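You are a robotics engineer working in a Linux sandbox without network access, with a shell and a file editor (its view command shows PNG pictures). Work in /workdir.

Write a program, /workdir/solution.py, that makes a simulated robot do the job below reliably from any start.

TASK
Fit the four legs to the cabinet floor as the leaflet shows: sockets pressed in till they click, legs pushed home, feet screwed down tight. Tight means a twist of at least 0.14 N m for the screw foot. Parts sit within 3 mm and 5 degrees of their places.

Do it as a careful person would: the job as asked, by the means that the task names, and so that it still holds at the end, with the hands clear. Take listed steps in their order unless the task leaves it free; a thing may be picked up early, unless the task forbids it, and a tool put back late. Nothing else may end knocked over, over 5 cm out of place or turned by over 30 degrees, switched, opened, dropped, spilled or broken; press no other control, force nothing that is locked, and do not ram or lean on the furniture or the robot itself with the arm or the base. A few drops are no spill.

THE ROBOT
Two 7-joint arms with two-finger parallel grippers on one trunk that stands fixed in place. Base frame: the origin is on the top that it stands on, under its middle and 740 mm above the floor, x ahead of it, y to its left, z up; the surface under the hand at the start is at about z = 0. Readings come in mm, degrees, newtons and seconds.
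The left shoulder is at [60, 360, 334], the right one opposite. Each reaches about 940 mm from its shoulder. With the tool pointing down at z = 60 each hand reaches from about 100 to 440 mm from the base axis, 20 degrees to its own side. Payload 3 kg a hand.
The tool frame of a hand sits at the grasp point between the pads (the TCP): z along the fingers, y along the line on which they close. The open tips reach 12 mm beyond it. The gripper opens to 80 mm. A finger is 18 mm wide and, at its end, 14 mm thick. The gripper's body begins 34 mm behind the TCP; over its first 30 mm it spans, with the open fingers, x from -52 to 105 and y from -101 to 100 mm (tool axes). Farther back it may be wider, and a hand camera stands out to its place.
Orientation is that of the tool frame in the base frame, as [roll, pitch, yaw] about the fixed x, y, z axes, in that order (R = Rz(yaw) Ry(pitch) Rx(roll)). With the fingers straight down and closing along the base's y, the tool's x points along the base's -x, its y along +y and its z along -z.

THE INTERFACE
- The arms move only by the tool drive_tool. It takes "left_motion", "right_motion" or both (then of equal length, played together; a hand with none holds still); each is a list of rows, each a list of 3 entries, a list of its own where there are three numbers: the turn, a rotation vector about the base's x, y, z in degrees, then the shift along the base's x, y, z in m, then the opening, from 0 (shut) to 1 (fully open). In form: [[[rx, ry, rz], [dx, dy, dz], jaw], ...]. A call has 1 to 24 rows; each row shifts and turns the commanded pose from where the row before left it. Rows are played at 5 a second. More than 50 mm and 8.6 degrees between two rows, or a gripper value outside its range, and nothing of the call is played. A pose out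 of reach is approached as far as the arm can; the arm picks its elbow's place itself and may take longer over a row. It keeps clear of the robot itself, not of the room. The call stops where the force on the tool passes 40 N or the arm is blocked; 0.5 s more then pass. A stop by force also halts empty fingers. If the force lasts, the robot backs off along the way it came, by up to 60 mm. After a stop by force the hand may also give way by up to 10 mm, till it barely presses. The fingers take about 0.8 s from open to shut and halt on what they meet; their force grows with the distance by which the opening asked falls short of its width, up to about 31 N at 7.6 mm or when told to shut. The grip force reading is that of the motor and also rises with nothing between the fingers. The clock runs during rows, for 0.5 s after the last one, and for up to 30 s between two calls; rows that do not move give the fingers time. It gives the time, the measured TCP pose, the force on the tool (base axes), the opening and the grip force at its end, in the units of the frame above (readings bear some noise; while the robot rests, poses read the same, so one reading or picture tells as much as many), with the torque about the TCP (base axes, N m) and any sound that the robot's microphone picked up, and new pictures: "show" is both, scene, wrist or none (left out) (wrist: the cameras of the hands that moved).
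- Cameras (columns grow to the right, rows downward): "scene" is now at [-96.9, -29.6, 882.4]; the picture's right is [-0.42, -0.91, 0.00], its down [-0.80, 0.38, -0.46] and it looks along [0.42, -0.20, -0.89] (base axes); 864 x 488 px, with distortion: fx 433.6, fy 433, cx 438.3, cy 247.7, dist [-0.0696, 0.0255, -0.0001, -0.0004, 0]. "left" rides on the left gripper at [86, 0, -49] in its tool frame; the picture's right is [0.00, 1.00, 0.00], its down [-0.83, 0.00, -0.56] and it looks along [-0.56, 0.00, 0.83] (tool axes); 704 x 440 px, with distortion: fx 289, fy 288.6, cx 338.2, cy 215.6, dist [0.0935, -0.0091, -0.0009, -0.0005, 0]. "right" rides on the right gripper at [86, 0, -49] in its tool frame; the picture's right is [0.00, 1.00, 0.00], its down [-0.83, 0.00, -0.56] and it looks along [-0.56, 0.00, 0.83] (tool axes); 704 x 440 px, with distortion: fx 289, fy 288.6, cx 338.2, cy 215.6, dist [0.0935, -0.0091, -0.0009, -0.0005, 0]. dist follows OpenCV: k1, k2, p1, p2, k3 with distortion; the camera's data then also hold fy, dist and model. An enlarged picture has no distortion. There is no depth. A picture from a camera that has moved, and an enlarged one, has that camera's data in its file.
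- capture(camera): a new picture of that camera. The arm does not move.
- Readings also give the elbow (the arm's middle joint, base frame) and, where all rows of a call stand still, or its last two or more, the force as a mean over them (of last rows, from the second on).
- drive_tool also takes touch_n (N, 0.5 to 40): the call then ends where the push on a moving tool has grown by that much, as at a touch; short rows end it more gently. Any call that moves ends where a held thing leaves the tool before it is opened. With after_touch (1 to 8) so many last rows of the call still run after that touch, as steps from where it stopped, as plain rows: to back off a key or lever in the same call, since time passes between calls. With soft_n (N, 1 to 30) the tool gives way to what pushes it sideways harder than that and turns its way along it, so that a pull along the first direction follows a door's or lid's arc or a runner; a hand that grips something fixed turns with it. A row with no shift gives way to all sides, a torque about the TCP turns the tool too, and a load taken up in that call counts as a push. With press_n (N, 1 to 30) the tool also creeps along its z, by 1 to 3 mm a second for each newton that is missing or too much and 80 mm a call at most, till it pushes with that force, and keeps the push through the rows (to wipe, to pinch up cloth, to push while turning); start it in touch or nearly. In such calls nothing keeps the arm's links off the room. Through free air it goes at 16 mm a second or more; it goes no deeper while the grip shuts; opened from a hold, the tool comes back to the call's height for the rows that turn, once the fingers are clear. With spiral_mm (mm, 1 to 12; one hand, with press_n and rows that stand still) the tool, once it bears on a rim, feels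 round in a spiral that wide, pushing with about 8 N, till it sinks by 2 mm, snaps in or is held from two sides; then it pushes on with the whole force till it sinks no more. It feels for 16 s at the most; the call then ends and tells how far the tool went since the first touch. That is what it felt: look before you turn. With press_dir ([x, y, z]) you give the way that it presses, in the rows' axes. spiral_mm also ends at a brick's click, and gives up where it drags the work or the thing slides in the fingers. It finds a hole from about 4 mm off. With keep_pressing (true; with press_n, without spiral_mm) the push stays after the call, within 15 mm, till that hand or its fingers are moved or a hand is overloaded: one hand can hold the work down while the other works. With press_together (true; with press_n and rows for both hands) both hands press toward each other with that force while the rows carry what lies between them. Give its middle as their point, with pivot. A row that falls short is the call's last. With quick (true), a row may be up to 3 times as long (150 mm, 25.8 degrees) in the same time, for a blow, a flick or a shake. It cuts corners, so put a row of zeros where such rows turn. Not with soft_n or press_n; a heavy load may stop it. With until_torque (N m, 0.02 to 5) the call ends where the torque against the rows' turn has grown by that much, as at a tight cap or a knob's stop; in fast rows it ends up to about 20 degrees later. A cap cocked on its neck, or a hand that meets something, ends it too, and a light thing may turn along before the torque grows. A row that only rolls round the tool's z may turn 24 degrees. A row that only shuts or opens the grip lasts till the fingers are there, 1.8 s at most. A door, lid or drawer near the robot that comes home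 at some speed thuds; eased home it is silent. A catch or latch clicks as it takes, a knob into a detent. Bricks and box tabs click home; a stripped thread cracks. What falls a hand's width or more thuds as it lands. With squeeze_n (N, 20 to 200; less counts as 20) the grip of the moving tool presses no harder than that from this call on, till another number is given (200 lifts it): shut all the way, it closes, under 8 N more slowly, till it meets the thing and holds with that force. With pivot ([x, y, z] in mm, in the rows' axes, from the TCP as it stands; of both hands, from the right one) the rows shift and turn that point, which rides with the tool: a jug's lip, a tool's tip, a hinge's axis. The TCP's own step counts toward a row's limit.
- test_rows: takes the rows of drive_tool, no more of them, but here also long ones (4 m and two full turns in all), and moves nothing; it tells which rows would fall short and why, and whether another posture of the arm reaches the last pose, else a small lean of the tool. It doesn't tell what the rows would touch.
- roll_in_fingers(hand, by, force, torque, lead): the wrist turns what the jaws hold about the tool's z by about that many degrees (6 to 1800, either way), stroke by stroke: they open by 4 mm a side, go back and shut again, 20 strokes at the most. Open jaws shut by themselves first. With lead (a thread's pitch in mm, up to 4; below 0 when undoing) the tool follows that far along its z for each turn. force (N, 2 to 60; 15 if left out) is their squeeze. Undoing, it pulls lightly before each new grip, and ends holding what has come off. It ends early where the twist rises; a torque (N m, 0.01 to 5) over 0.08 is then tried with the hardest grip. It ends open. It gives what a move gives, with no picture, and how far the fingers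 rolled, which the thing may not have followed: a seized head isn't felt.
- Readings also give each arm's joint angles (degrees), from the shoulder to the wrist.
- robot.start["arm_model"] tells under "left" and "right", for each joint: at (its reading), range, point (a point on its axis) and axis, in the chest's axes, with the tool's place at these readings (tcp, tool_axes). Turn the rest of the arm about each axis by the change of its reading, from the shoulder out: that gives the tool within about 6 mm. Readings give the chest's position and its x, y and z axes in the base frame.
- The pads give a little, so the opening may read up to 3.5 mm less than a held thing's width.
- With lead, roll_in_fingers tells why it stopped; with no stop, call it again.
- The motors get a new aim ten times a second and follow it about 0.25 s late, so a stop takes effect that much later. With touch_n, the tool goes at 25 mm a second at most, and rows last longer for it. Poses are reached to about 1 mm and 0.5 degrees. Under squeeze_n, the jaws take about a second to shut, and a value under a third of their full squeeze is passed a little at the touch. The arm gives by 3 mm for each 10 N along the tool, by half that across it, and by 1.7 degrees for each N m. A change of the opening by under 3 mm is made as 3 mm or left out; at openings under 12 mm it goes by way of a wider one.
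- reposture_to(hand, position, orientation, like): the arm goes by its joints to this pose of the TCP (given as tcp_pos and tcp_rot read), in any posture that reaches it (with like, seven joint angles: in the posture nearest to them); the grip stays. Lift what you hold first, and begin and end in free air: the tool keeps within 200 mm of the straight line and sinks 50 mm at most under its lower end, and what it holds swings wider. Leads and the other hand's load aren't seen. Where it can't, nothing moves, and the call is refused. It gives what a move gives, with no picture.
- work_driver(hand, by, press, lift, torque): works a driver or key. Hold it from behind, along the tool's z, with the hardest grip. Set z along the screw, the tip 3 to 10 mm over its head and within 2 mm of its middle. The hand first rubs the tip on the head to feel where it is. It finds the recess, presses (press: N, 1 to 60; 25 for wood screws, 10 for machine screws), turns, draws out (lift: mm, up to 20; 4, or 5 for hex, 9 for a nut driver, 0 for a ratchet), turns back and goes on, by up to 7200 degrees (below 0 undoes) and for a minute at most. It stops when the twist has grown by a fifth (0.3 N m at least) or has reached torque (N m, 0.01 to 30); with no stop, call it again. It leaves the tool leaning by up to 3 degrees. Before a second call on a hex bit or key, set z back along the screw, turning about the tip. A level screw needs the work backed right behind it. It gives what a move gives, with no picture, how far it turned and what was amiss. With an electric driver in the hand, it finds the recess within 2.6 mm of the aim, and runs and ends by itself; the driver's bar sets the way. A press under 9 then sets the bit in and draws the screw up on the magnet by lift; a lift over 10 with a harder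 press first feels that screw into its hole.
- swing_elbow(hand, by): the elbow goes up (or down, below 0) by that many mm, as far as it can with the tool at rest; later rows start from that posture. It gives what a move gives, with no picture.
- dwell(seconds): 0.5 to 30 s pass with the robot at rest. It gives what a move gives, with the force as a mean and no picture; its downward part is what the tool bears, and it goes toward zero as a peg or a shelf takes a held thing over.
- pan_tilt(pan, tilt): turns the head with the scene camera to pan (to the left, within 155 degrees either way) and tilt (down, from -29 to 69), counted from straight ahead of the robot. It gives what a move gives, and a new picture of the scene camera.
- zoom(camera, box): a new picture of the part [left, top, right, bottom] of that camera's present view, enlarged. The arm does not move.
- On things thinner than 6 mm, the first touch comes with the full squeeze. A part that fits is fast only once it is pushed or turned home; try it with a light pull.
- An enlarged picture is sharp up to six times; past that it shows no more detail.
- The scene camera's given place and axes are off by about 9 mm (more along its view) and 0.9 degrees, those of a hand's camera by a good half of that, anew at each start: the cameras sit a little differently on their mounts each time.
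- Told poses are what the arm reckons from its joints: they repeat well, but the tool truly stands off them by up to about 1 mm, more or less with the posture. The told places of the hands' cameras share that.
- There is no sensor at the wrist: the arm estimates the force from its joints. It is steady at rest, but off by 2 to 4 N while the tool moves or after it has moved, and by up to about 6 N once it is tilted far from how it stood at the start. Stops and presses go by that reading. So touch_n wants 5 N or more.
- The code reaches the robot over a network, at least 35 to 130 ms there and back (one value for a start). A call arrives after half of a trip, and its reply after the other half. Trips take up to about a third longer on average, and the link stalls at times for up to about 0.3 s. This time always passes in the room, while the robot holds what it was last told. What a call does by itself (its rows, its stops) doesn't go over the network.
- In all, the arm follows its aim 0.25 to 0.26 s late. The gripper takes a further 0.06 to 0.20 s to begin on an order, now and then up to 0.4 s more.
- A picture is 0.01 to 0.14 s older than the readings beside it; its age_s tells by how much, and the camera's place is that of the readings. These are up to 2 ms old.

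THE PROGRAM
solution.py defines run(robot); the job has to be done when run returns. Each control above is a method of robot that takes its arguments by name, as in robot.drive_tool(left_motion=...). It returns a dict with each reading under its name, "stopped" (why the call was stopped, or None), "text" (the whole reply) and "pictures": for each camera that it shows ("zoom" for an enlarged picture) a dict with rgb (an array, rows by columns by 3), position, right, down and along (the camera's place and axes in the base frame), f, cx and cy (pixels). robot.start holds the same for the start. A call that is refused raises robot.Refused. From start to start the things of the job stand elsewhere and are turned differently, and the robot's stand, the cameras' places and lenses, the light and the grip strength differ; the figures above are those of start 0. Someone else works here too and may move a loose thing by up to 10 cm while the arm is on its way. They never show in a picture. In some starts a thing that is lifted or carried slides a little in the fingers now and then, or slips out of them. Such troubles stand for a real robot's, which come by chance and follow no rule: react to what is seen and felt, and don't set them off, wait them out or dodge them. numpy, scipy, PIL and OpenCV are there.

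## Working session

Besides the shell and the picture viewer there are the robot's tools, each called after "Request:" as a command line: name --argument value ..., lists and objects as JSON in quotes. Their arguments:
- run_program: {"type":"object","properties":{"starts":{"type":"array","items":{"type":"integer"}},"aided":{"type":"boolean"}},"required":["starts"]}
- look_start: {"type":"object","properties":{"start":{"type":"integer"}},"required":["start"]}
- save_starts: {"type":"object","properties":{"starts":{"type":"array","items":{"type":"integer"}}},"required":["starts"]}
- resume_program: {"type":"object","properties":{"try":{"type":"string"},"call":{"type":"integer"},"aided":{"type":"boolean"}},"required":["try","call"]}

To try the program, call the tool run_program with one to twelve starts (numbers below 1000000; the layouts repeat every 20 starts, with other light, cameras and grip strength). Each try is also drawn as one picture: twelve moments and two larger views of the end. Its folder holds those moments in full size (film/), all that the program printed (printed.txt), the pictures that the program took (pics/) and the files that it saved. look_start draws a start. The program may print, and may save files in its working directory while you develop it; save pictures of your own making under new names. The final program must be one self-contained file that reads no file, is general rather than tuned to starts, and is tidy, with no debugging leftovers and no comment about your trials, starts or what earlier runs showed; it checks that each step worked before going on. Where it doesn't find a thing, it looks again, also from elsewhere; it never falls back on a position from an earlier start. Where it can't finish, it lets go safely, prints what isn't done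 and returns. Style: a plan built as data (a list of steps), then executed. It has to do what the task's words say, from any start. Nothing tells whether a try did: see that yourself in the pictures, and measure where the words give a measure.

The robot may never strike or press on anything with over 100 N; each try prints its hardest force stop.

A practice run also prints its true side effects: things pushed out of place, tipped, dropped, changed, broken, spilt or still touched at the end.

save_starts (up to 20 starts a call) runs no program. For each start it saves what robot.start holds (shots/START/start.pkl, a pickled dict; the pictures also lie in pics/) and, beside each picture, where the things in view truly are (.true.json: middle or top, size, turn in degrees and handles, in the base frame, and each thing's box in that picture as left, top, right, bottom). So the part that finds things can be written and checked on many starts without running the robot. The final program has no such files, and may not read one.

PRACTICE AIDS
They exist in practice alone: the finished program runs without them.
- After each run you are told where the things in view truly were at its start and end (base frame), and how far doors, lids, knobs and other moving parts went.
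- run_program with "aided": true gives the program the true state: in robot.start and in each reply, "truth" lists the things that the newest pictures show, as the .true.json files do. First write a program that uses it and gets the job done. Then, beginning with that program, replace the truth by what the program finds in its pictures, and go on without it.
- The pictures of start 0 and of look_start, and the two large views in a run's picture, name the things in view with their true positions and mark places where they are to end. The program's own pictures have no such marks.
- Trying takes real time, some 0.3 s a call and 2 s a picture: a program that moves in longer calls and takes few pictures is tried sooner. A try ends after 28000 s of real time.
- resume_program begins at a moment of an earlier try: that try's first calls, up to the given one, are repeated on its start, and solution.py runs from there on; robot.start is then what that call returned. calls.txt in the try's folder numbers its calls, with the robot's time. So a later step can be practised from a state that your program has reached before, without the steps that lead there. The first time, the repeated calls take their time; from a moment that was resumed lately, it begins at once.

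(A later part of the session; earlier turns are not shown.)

Request:
run_program --starts '[88,89,90,91,92,93,94,95]'

```text
start 88: the program ran to its end; ended at 1021 s after 606 calls; force stops 0; side effects: none; picture: runs/035_start88/film.png
truly, at the start (base frame, mm): cabinet leg middle [426.0, 124.0, 62.0], turned -90.0 degrees; cabinet leg middle [426.0, 29.0, 62.0], turned -90.0 degrees; cabinet leg middle [426.0, -481.0, 62.0], turned -90.0 degrees; cabinet leg middle [426.0, -576.0, 62.0], turned -90.0 degrees; leg socket middle [216.0, 124.0, 44.0], turned -90.0 degrees; screw foot middle [321.0, 124.0, 35.0], turned -90.0 degrees; leg socket middle [216.0, 29.0, 44.0], turned -90.0 degrees; screw foot middle [321.0, 29.0, 35.0], turned -90.0 degrees; screw foot middle [321.0, -481.0, 35.0], turned -90.0 degrees; leg socket middle [216.0, -576.0, 44.0], turned -90.0 degrees; screw foot middle [321.0, -576.0, 35.0], turned -90.0 degrees; carton leaflet middle [626.0, -55.0, 133.0], turned 90.0 degrees; legs leaflet middle [598.0, -571.0, 133.0], turned -91.0 degrees; cabinet floor middle [321.0, -226.0, 22.0], turned -90.0 degrees; legs kit board middle [321.0, -226.0, 18.0], turned -90.0 degrees; parts carton back top flap middle [836.0, 30.0, 12.0], turned to 0.0 degrees (shut 90.0, open 0.0)
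truly, at the end (base frame, mm): cabinet leg middle [253.0, -96.0, 75.0], turned -1.0 degrees; cabinet leg middle [254.0, -356.0, 75.0], turned -59.0 degrees; cabinet leg middle [394.0, -96.0, 75.0], turned 87.0 degrees; cabinet leg middle [394.0, -356.0, 75.0], turned 66.0 degrees; leg socket middle [254.0, -96.0, 39.0], turned -103.0 degrees; screw foot middle [253.0, -96.0, 111.0], turned 11.0 degrees; leg socket middle [254.0, -356.0, 39.0], turned -161.0 degrees; screw foot middle [254.0, -356.0, 111.0], turned -51.0 degrees; leg socket middle [394.0, -96.0, 39.0], turned 46.0 degrees; screw foot middle [394.0, -96.0, 111.0], turned 92.0 degrees; leg socket middle [394.0, -356.0, 39.0], turned -38.0 degrees; screw foot middle [394.0, -356.0, 111.0], turned 77.0 degrees; legs leaflet middle [598.0, -571.0, 133.0], turned -91.0 degrees
truly, parts that move: parts carton back top flap turns from 90 (shut) to 0 (open) degrees: 0 at the start, 0 to 0 on the way, 0 at the end
All four legs are fitted and their feet are tight.

start 89: the program ran to its end; ended at 1037 s after 644 calls; force stops 0; side effects: none; picture: runs/035_start89/film.png
truly, at the start (base frame, mm): cabinet leg middle [426.0, 124.0, 62.0], turned -90.0 degrees; cabinet leg middle [426.0, 29.0, 62.0], turned -90.0 degrees; cabinet leg middle [426.0, -481.0, 62.0], turned -90.0 degrees; cabinet leg middle [426.0, -576.0, 62.0], turned -90.0 degrees; leg socket middle [216.0, 124.0, 44.0], turned -90.0 degrees; screw foot middle [321.0, 124.0, 35.0], turned -90.0 degrees; leg socket middle [216.0, 29.0, 44.0], turned -90.0 degrees; screw foot middle [321.0, 29.0, 35.0], turned -90.0 degrees; screw foot middle [321.0, -481.0, 35.0], turned -90.0 degrees; leg socket middle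 [216.0, -576.0, 44.0], turned -90.0 degrees; screw foot middle [321.0, -576.0, 35.0], turned -90.0 degrees; carton leaflet middle [626.0, -55.0, 133.0], turned 90.0 degrees; legs leaflet middle [596.0, -549.0, 133.0], turned -88.0 degrees; cabinet floor middle [321.0, -226.0, 22.0], turned -90.0 degrees; legs kit board middle [321.0, -226.0, 18.0], turned -90.0 degrees; parts carton front top flap middle [836.0, -140.0, 2.0], turned to 0.0 degrees (shut 90.0, open 0.0)
truly, at the end (base frame, mm): cabinet leg middle [252.0, -97.0, 75.0], turned -4.0 degrees; cabinet leg middle [252.0, -357.0, 75.0], turned -49.0 degrees; cabinet leg middle [392.0, -97.0, 75.0], turned 80.0 degrees; cabinet leg middle [392.0, -357.0, 75.0], turned 43.0 degrees; leg socket middle [252.0, -97.0, 39.0], turned -111.0 degrees; screw foot middle [252.0, -97.0, 111.0], turned 7.0 degrees; leg socket middle [252.0, -357.0, 39.0], turned -160.0 degrees; screw foot middle [252.0, -357.0, 111.0], turned -41.0 degrees; leg socket middle [392.0, -97.0, 39.0], turned 46.0 degrees; screw foot middle [392.0, -97.0, 111.0], turned 85.0 degrees; leg socket middle [392.0, -357.0, 39.0], turned -38.0 degrees; screw foot middle [392.0, -357.0, 111.0], turned 58.0 degrees; legs leaflet middle [596.0, -549.0, 133.0], turned -88.0 degrees
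truly, parts that move: parts carton front top flap turns from 90 (shut) to 0 (open) degrees: 0 at the start, 0 to 0 on the way, 0 at the end; parts carton back top flap turns from 90 (shut) to 0 (open) degrees: 0 at the start, 0 to 0 on the way, 0 at the end
All four legs are fitted and their feet are tight.

start 90: the program ran to its end; ended at 1015 s after 609 calls; force stops 0; side effects: none; picture: runs/035_start90/film.png
truly, at the start (base frame, mm): cabinet leg middle [426.0, 124.0, 62.0], turned -90.0 degrees; cabinet leg middle [426.0, 29.0, 62.0], turned -90.0 degrees; cabinet leg middle [426.0, -481.0, 62.0], turned -90.0 degrees; cabinet leg middle [426.0, -576.0, 62.0], turned -90.0 degrees; leg socket middle [216.0, 124.0, 44.0], turned -90.0 degrees; screw foot middle [321.0, 124.0, 35.0], turned -90.0 degrees; leg socket middle [216.0, 29.0, 44.0], turned -90.0 degrees; screw foot middle [321.0, 29.0, 35.0], turned -90.0 degrees; screw foot middle [321.0, -481.0, 35.0], turned -90.0 degrees; leg socket middle [216.0, -576.0, 44.0], turned -90.0 degrees; screw foot middle [321.0, -576.0, 35.0], turned -90.0 degrees; carton leaflet middle [626.0, -55.0, 133.0], turned 90.0 degrees; legs leaflet middle [613.0, -529.0, 133.0], turned -90.0 degrees; cabinet floor middle [321.0, -226.0, 22.0], turned -90.0 degrees; legs kit board middle [321.0, -226.0, 18.0], turned -90.0 degrees; parts carton front top flap middle [836.0, -140.0, 2.0], turned to 0.0 degrees (shut 90.0, open 0.0)
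truly, at the end (base frame, mm): cabinet leg middle [254.0, -97.0, 75.0], turned -1.0 degrees; cabinet leg middle [253.0, -356.0, 75.0], turned -66.0 degrees; cabinet leg middle [393.0, -97.0, 75.0], turned 87.0 degrees; cabinet leg middle [394.0, -357.0, 75.0], turned 64.0 degrees; leg socket middle [253.0, -96.0, 39.0], turned -102.0 degrees; screw foot middle [254.0, -97.0, 111.0], turned 8.0 degrees; leg socket middle [253.0, -356.0, 39.0], turned -161.0 degrees; screw foot middle [253.0, -356.0, 111.0], turned -57.0 degrees; leg socket middle [393.0, -96.0, 39.0], turned 46.0 degrees; screw foot middle [393.0, -97.0, 111.0], turned 96.0 degrees; leg socket middle [393.0, -356.0, 39.0], turned -38.0 degrees; screw foot middle [394.0, -357.0, 111.0], turned 74.0 degrees
truly, parts that move: parts carton front top flap turns from 90 (shut) to 0 (open) degrees: 0 at the start, 0 to 0 on the way, 0 at the end; parts carton back top flap turns from 90 (shut) to 0 (open) degrees: 0 at the start, 0 to 0 on the way, 0 at the end
All four legs are fitted and their feet are tight.

start 91: the program ran to its end; ended at 990 s after 616 calls; force stops 0; side effects: none; picture: runs/035_start91/film.png
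truly, at the start (base frame, mm): cabinet leg middle [426.0, 124.0, 62.0], turned -90.0 degrees; cabinet leg middle [426.0, 29.0, 62.0], turned -90.0 degrees; cabinet leg middle [426.0, -481.0, 62.0], turned -90.0 degrees; cabinet leg middle [426.0, -576.0, 62.0], turned -90.0 degrees; leg socket middle [216.0, 124.0, 44.0], turned -90.0 degrees; screw foot middle [321.0, 124.0, 35.0], turned -90.0 degrees; leg socket middle [216.0, 29.0, 44.0], turned -90.0 degrees; screw foot middle [321.0, 29.0, 35.0], turned -90.0 degrees; leg socket middle [216.0, -481.0, 44.0], turned -90.0 degrees; screw foot middle [321.0, -481.0, 35.0], turned -90.0 degrees; leg socket middle [216.0, -576.0, 44.0], turned -90.0 degrees; screw foot middle [321.0, -576.0, 35.0], turned -90.0 degrees; carton leaflet middle [626.0, -55.0, 133.0], turned 90.0 degrees; legs leaflet middle [594.0, -502.0, 133.0], turned -88.0 degrees; cabinet floor middle [321.0, -226.0, 22.0], turned -90.0 degrees; legs kit board middle [321.0, -226.0, 18.0], turned -90.0 degrees
truly, at the end (base frame, mm): cabinet leg middle [252.0, -96.0, 75.0], turned -3.0 degrees; cabinet leg middle [252.0, -356.0, 75.0], turned -60.0 degrees; cabinet leg middle [391.0, -95.0, 75.0], turned 90.0 degrees; cabinet leg middle [392.0, -355.0, 75.0], turned 63.0 degrees; leg socket middle [251.0, -96.0, 39.0], turned -102.0 degrees; screw foot middle [252.0, -96.0, 111.0], turned 7.0 degrees; leg socket middle [252.0, -356.0, 39.0], turned -161.0 degrees; screw foot middle [252.0, -356.0, 111.0], turned -50.0 degrees; leg socket middle [391.0, -95.0, 39.0], turned 49.0 degrees; screw foot middle [391.0, -95.0, 111.0], turned 96.0 degrees; leg socket middle [392.0, -355.0, 39.0], turned -36.0 degrees; screw foot middle [392.0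, -355.0, 111.0], turned 72.0 degrees; legs leaflet middle [594.0, -502.0, 133.0], turned -88.0 degrees
truly, parts that move: parts carton back top flap turns from 90 (shut) to 0 (open) degrees: 0 at the start, 0 to 0 on the way, 0 at the end
All four legs are fitted and their feet are tight.

start 92: the program ran to its end; ended at 991 s after 617 calls; force stops 0; side effects: none; picture: runs/035_start92/film.png
truly, at the start (base frame, mm): cabinet leg middle [426.0, 124.0, 62.0], turned -90.0 degrees; cabinet leg middle [426.0, 29.0, 62.0], turned -90.0 degrees; cabinet leg middle [426.0, -481.0, 62.0], turned -90.0 degrees; cabinet leg middle [426.0, -576.0, 62.0], turned -90.0 degrees; leg socket middle [216.0, 124.0, 44.0], turned -90.0 degrees; screw foot middle [321.0, 124.0, 35.0], turned -90.0 degrees; leg socket middle [216.0, 29.0, 44.0], turned -90.0 degrees; screw foot middle [321.0, 29.0, 35.0], turned -90.0 degrees; screw foot middle [321.0, -481.0, 35.0], turned -90.0 degrees; screw foot middle [321.0, -576.0, 35.0], turned -90.0 degrees; carton leaflet middle [626.0, -55.0, 133.0], turned 90.0 degrees; legs leaflet middle [601.0, -513.0, 133.0], turned -91.0 degrees; cabinet floor middle [321.0, -226.0, 22.0], turned -90.0 degrees; legs kit board middle [321.0, -226.0, 18.0], turned -90.0 degrees; parts carton left top flap middle [840.0, -175.0, 9.0], turned to 0.0 degrees (shut 90.0, open 0.0); parts carton back top flap middle [836.0, 30.0, 12.0], turned to 0.0 degrees (shut 90.0, open 0.0)
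truly, at the end (base frame, mm): cabinet leg middle [253.0, -97.0, 75.0], turned -2.0 degrees; cabinet leg middle [253.0, -357.0, 75.0], turned -47.0 degrees; cabinet leg middle [393.0, -97.0, 75.0], turned 84.0 degrees; cabinet leg middle [393.0, -357.0, 75.0], turned 66.0 degrees; leg socket middle [253.0, -97.0, 39.0], turned -102.0 degrees; screw foot middle [253.0, -97.0, 111.0], turned 7.0 degrees; leg socket middle [253.0, -357.0, 39.0], turned -161.0 degrees; screw foot middle [253.0, -357.0, 111.0], turned -38.0 degrees; leg socket middle [393.0, -97.0, 39.0], turned 46.0 degrees; screw foot middle [393.0, -97.0, 111.0], turned 90.0 degrees; leg socket middle [393.0, -357.0, 39.0], turned -36.0 degrees; screw foot middle [393.0, -357.0, 111.0], turned 75.0 degrees
truly, parts that move: parts carton left top flap turns from 90 (shut) to 0 (open) degrees: 0 at the start, 0 to 0 on the way, 0 at the end; parts carton back top flap turns from 90 (shut) to 0 (open) degrees: 0 at the start, 0 to 0 on the way, 0 at the end
Trying to press in the near right socket: the socket is not in the fingers.
All four legs are fitted and their feet are tight.

start 93: the program ran to its end; ended at 1021 s after 620 calls; force stops 0; side effects: none; picture: runs/035_start93/film.png
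truly, at the start (base frame, mm): cabinet leg middle [426.0, 124.0, 62.0], turned -90.0 degrees; cabinet leg middle [426.0, 29.0, 62.0], turned -90.0 degrees; cabinet leg middle [426.0, -481.0, 62.0], turned -90.0 degrees; cabinet leg middle [426.0, -576.0, 62.0], turned -90.0 degrees; leg socket middle [216.0, 124.0, 44.0], turned -90.0 degrees; screw foot middle [321.0, 124.0, 35.0], turned -90.0 degrees; leg socket middle [216.0, 29.0, 44.0], turned -90.0 degrees; screw foot middle [321.0, 29.0, 35.0], turned -90.0 degrees; screw foot middle [321.0, -481.0, 35.0], turned -90.0 degrees; screw foot middle [321.0, -576.0, 35.0], turned -90.0 degrees; carton leaflet middle [626.0, -55.0, 133.0], turned 90.0 degrees; legs leaflet middle [599.0, -561.0, 133.0], turned -88.0 degrees; parts carton back top flap middle [836.0, 30.0, 12.0], turned to 0.0 degrees (shut 90.0, open 0.0); parts carton right top flap middle [840.0, 65.0, 5.0], turned to -0.0 degrees (shut 90.0, open 0.0); parts carton front top flap middle [836.0, -140.0, 2.0], turned to 0.0 degrees (shut 90.0, open 0.0); cabinet floor middle [321.0, -226.0, 22.0], turned -90.0 degrees
truly, at the end (base frame, mm): cabinet leg middle [250.0, -97.0, 75.0], turned -1.0 degrees; cabinet leg middle [249.0, -357.0, 75.0], turned -147.0 degrees; cabinet leg middle [389.0, -97.0, 75.0], turned 85.0 degrees; cabinet leg middle [389.0, -357.0, 75.0], turned 68.0 degrees; leg socket middle [249.0, -97.0, 39.0], turned -102.0 degrees; screw foot middle [250.0, -97.0, 111.0], turned 9.0 degrees; leg socket middle [250.0, -357.0, 39.0], turned -161.0 degrees; screw foot middle [249.0, -357.0, 111.0], turned -139.0 degrees; leg socket middle [389.0, -97.0, 39.0], turned 46.0 degrees; screw foot middle [389.0, -97.0, 111.0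], turned 92.0 degrees; leg socket middle [390.0, -357.0, 39.0], turned -37.0 degrees; screw foot middle [389.0, -357.0, 111.0], turned 76.0 degrees; legs leaflet middle [599.0, -561.0, 133.0], turned -88.0 degrees
truly, parts that move: parts carton back top flap turns from 90 (shut) to 0 (open) degrees: 0 at the start, 0 to 0 on the way, 0 at the end; parts carton right top flap turns from 90 (shut) to 0 (open) degrees: -0 at the start, -0 to -0 on the way, -0 at the end; parts carton front top flap turns from 90 (shut) to 0 (open) degrees: 0 at the start, 0 to 0 on the way, 0 at the end
All four legs are fitted and their feet are tight.

start 94: the program ran to its end; ended at 1008 s after 618 calls; force stops 0; side effects: none; picture: runs/035_start94/film.png
truly, at the start (base frame, mm): cabinet leg middle [426.0, 124.0, 62.0], turned -90.0 degrees; cabinet leg middle [426.0, 29.0, 62.0], turned -90.0 degrees; cabinet leg middle [426.0, -481.0, 62.0], turned -90.0 degrees; cabinet leg middle [426.0, -576.0, 62.0], turned -90.0 degrees; leg socket middle [216.0, 124.0, 44.0], turned -90.0 degrees; screw foot middle [321.0, 124.0, 35.0], turned -90.0 degrees; leg socket middle [216.0, 29.0, 44.0], turned -90.0 degrees; screw foot middle [321.0, 29.0, 35.0], turned -90.0 degrees; screw foot middle [321.0, -481.0, 35.0], turned -90.0 degrees; screw foot middle [321.0, -576.0, 35.0], turned -90.0 degrees; carton leaflet middle [626.0, -55.0, 133.0], turned 90.0 degrees; parts carton back top flap middle [836.0, 30.0, 12.0], turned to 0.0 degrees (shut 90.0, open 0.0); legs leaflet middle [591.0, -568.0, 133.0], turned -90.0 degrees; parts carton right top flap middle [840.0, 65.0, 5.0], turned to -0.0 degrees (shut 90.0, open 0.0); parts carton front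 top flap middle [836.0, -140.0, 2.0], turned to 0.0 degrees (shut 90.0, open 0.0); parts carton left top flap middle [840.0, -175.0, 9.0], turned to 0.0 degrees (shut 90.0, open 0.0)
truly, at the end (base frame, mm): cabinet leg middle [251.0, -97.0, 75.0], turned -1.0 degrees; cabinet leg middle [253.0, -357.0, 75.0], turned -57.0 degrees; cabinet leg middle [391.0, -95.0, 75.0], turned 91.0 degrees; cabinet leg middle [393.0, -356.0, 75.0], turned 74.0 degrees; leg socket middle [251.0, -97.0, 39.0], turned -102.0 degrees; screw foot middle [251.0, -97.0, 111.0], turned 10.0 degrees; leg socket middle [253.0, -357.0, 39.0], turned -159.0 degrees; screw foot middle [253.0, -357.0, 111.0], turned -51.0 degrees; leg socket middle [391.0, -96.0, 39.0], turned 47.0 degrees; screw foot middle [391.0, -95.0, 111.0], turned 95.0 degrees; leg socket middle [393.0, -356.0, 39.0], turned -35.0 degrees; screw foot middle [393.0, -356.0, 111.0], turned 78.0 degrees; legs leaflet middle [591.0, -568.0, 133.0], turned -90.0 degrees
truly, parts that move: parts carton back top flap turns from 90 (shut) to 0 (open) degrees: 0 at the start, 0 to 0 on the way, 0 at the end; parts carton right top flap turns from 90 (shut) to 0 (open) degrees: -0 at the start, -0 to -0 on the way, -0 at the end; parts carton front top flap turns from 90 (shut) to 0 (open) degrees: 0 at the start, 0 to 0 on the way, 0 at the end; parts carton left top flap turns from 90 (shut) to 0 (open) degrees: 0 at the start, 0 to 0 on the way, 0 at the end
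All four legs are fitted and their feet are tight.

start 95: the program ran to its end; ended at 988 s after 613 calls; force stops 1, the hardest at 40 N; side effects: none; picture: runs/035_start95/film.png
truly, at the start (base frame, mm): cabinet leg middle [476.0, 124.0, 62.0], turned -90.0 degrees; cabinet leg middle [476.0, 29.0, 62.0], turned -90.0 degrees; cabinet leg middle [476.0, -481.0, 62.0], turned -90.0 degrees; cabinet leg middle [476.0, -576.0, 62.0], turned -90.0 degrees; leg socket middle [266.0, 124.0, 44.0], turned -90.0 degrees; screw foot middle [371.0, 124.0, 35.0], turned -90.0 degrees; leg socket middle [266.0, 29.0, 44.0], turned -90.0 degrees; screw foot middle [371.0, 29.0, 35.0], turned -90.0 degrees; leg socket middle [266.0, -481.0, 44.0], turned -90.0 degrees; screw foot middle [371.0, -481.0, 35.0], turned -90.0 degrees; leg socket middle [266.0, -576.0, 44.0], turned -90.0 degrees; screw foot middle [371.0, -576.0, 35.0], turned -90.0 degrees; carton leaflet middle [676.0, -55.0, 133.0], turned 90.0 degrees; legs leaflet middle [657.0, -551.0, 133.0], turned -90.0 degrees; parts carton back top flap middle [886.0, 30.0, 12.0], turned to 0.0 degrees (shut 90.0, open 0.0); parts carton front top flap middle [886.0, -140.0, 2.0], turned to 0.0 degrees (shut 90.0, open 0.0)
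truly, at the end (base frame, mm): cabinet leg middle [301.0, -96.0, 75.0], turned 0.0 degrees; cabinet leg middle [303.0, -356.0, 75.0], turned -5.0 degrees; cabinet leg middle [441.0, -95.0, 75.0], turned 80.0 degrees; cabinet leg middle [443.0, -355.0, 75.0], turned 31.0 degrees; leg socket middle [301.0, -96.0, 39.0], turned -106.0 degrees; screw foot middle [301.0, -96.0, 111.0], turned 7.0 degrees; leg socket middle [303.0, -356.0, 39.0], turned -104.0 degrees; screw foot middle [303.0, -356.0, 111.0], turned 2.0 degrees; leg socket middle [441.0, -95.0, 39.0], turned 34.0 degrees; screw foot middle [441.0, -95.0, 111.0], turned 87.0 degrees; leg socket middle [443.0, -355.0, 39.0], turned -44.0 degrees; screw foot middle [443.0, -355.0, 111.0], turned 80.0 degrees
truly, parts that move: parts carton back top flap turns from 90 (shut) to 0 (open) degrees: 0 at the start, 0 to 0 on the way, 0 at the end; parts carton front top flap turns from 90 (shut) to 0 (open) degrees: 0 at the start, 0 to 0 on the way, 0 at the end
Trying to push home the far right leg: the right arm was stopped: stopped in row 4 (right hand): the held thing left the tool; the commanded pose is now the measured one.
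All four legs are fitted and their feet are tight.
```

```bash
cd /workdir && for s in 92 95; do echo "== $s"; ls runs/035_start$s | head; cat runs/035_start$s/printed.txt; head -3 runs/035_start$s/calls.txt | cut -c1-300; grep -niE "stop|thud|left the tool" runs/035_start$s/calls.txt | cut -c1-260 | head -20; done
```

```text
== 92
calls.txt
film
film.png
pics
printed.txt
solution.py
Trying to press in the near right socket: the socket is not in the fingers.
All four legs are fitted and their feet are tight.
1 1.4 s drive_tool
2 4.4 s reposture_to
3 5.5 s drive_tool
== 95
calls.txt
film
film.png
pics
printed.txt
solution.py
Trying to push home the far right leg: the right arm was stopped: stopped in row 4 (right hand): the held thing left the tool; the commanded pose is now the measured one.
All four legs are fitted and their feet are tight.
1 1.2 s drive_tool
2 4.2 s reposture_to
3 5.4 s drive_tool
```

View /workdir/runs/035_start95/film.png

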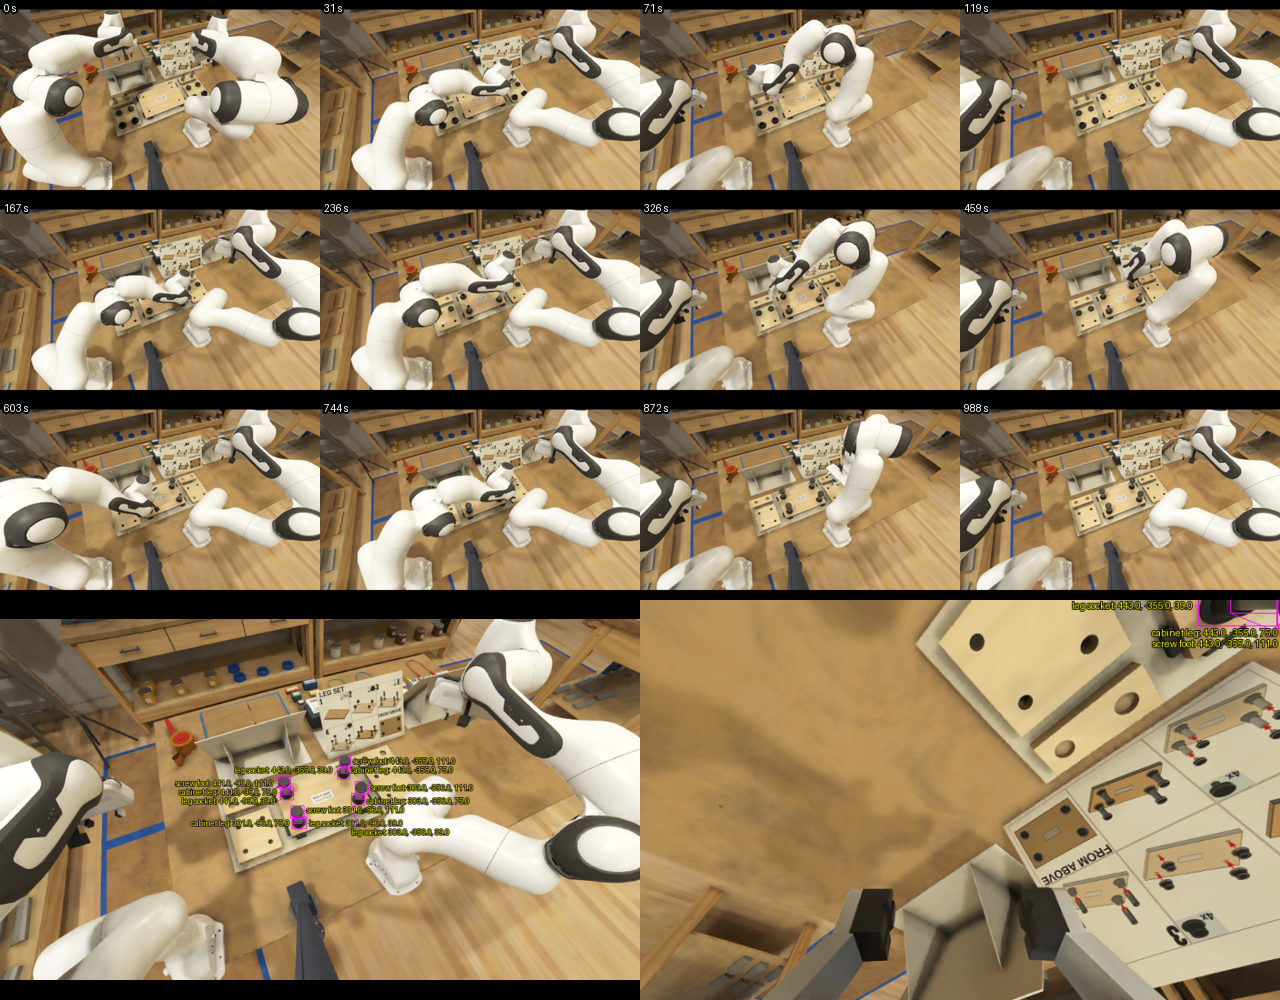

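View /workdir/runs/035_start92/film.png

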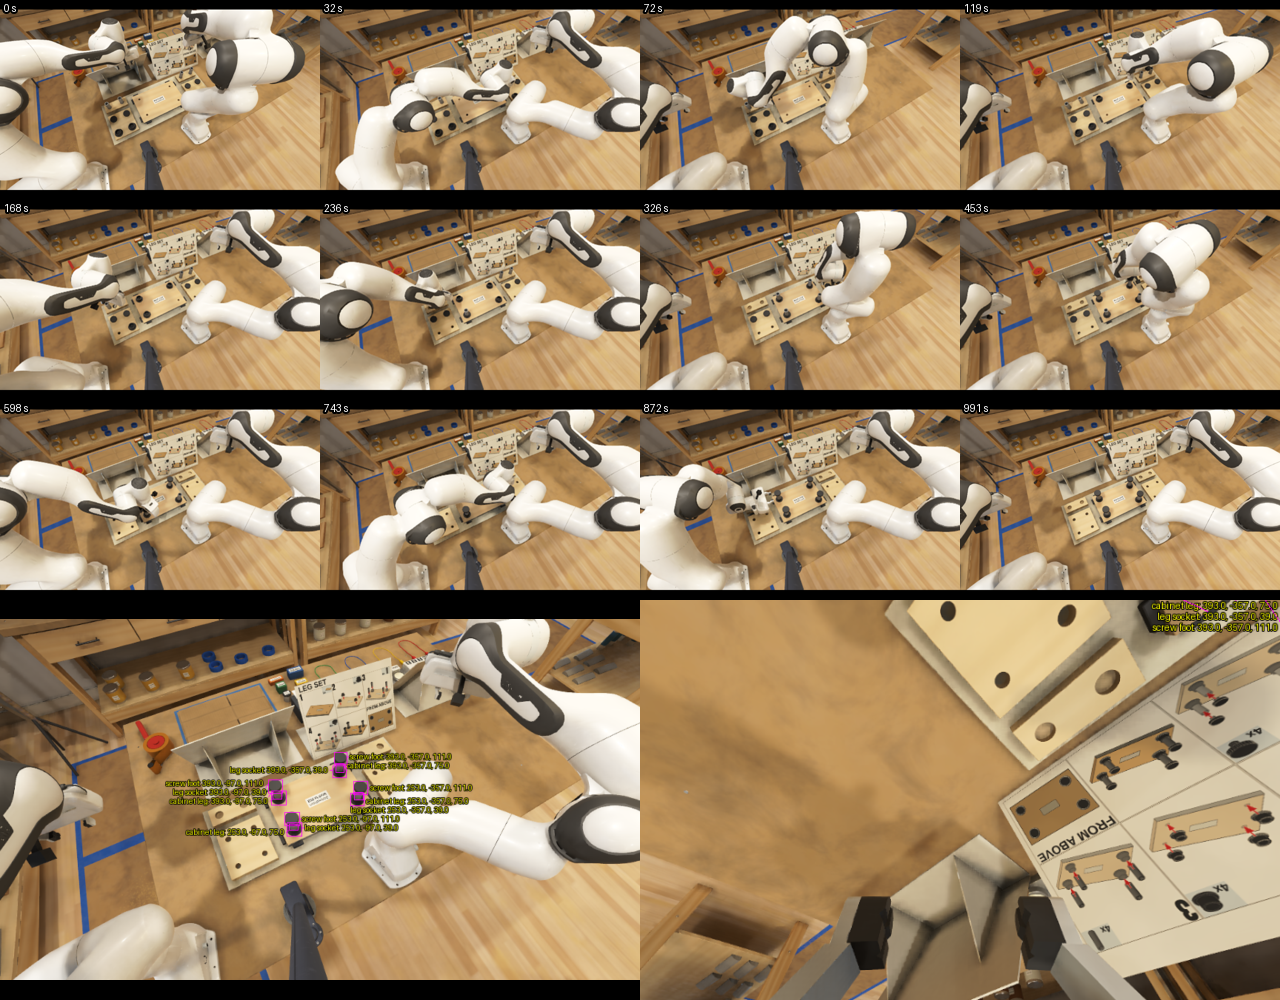

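```bash
cd /workdir && cmp runs/035_start95/solution.py solution.py && echo "ran file == final file"; awk '{$1="";$2="";$3="";print}' runs/035_start95/calls.txt | sort | uniq -c | sort -rn | head -20; ls runs/035_start95/pics | wc -l
```

```text
ran file == final file
    478    drive_tool
     74    capture
     48    reposture_to
     12    test_rows
      1    pan_tilt
156
```

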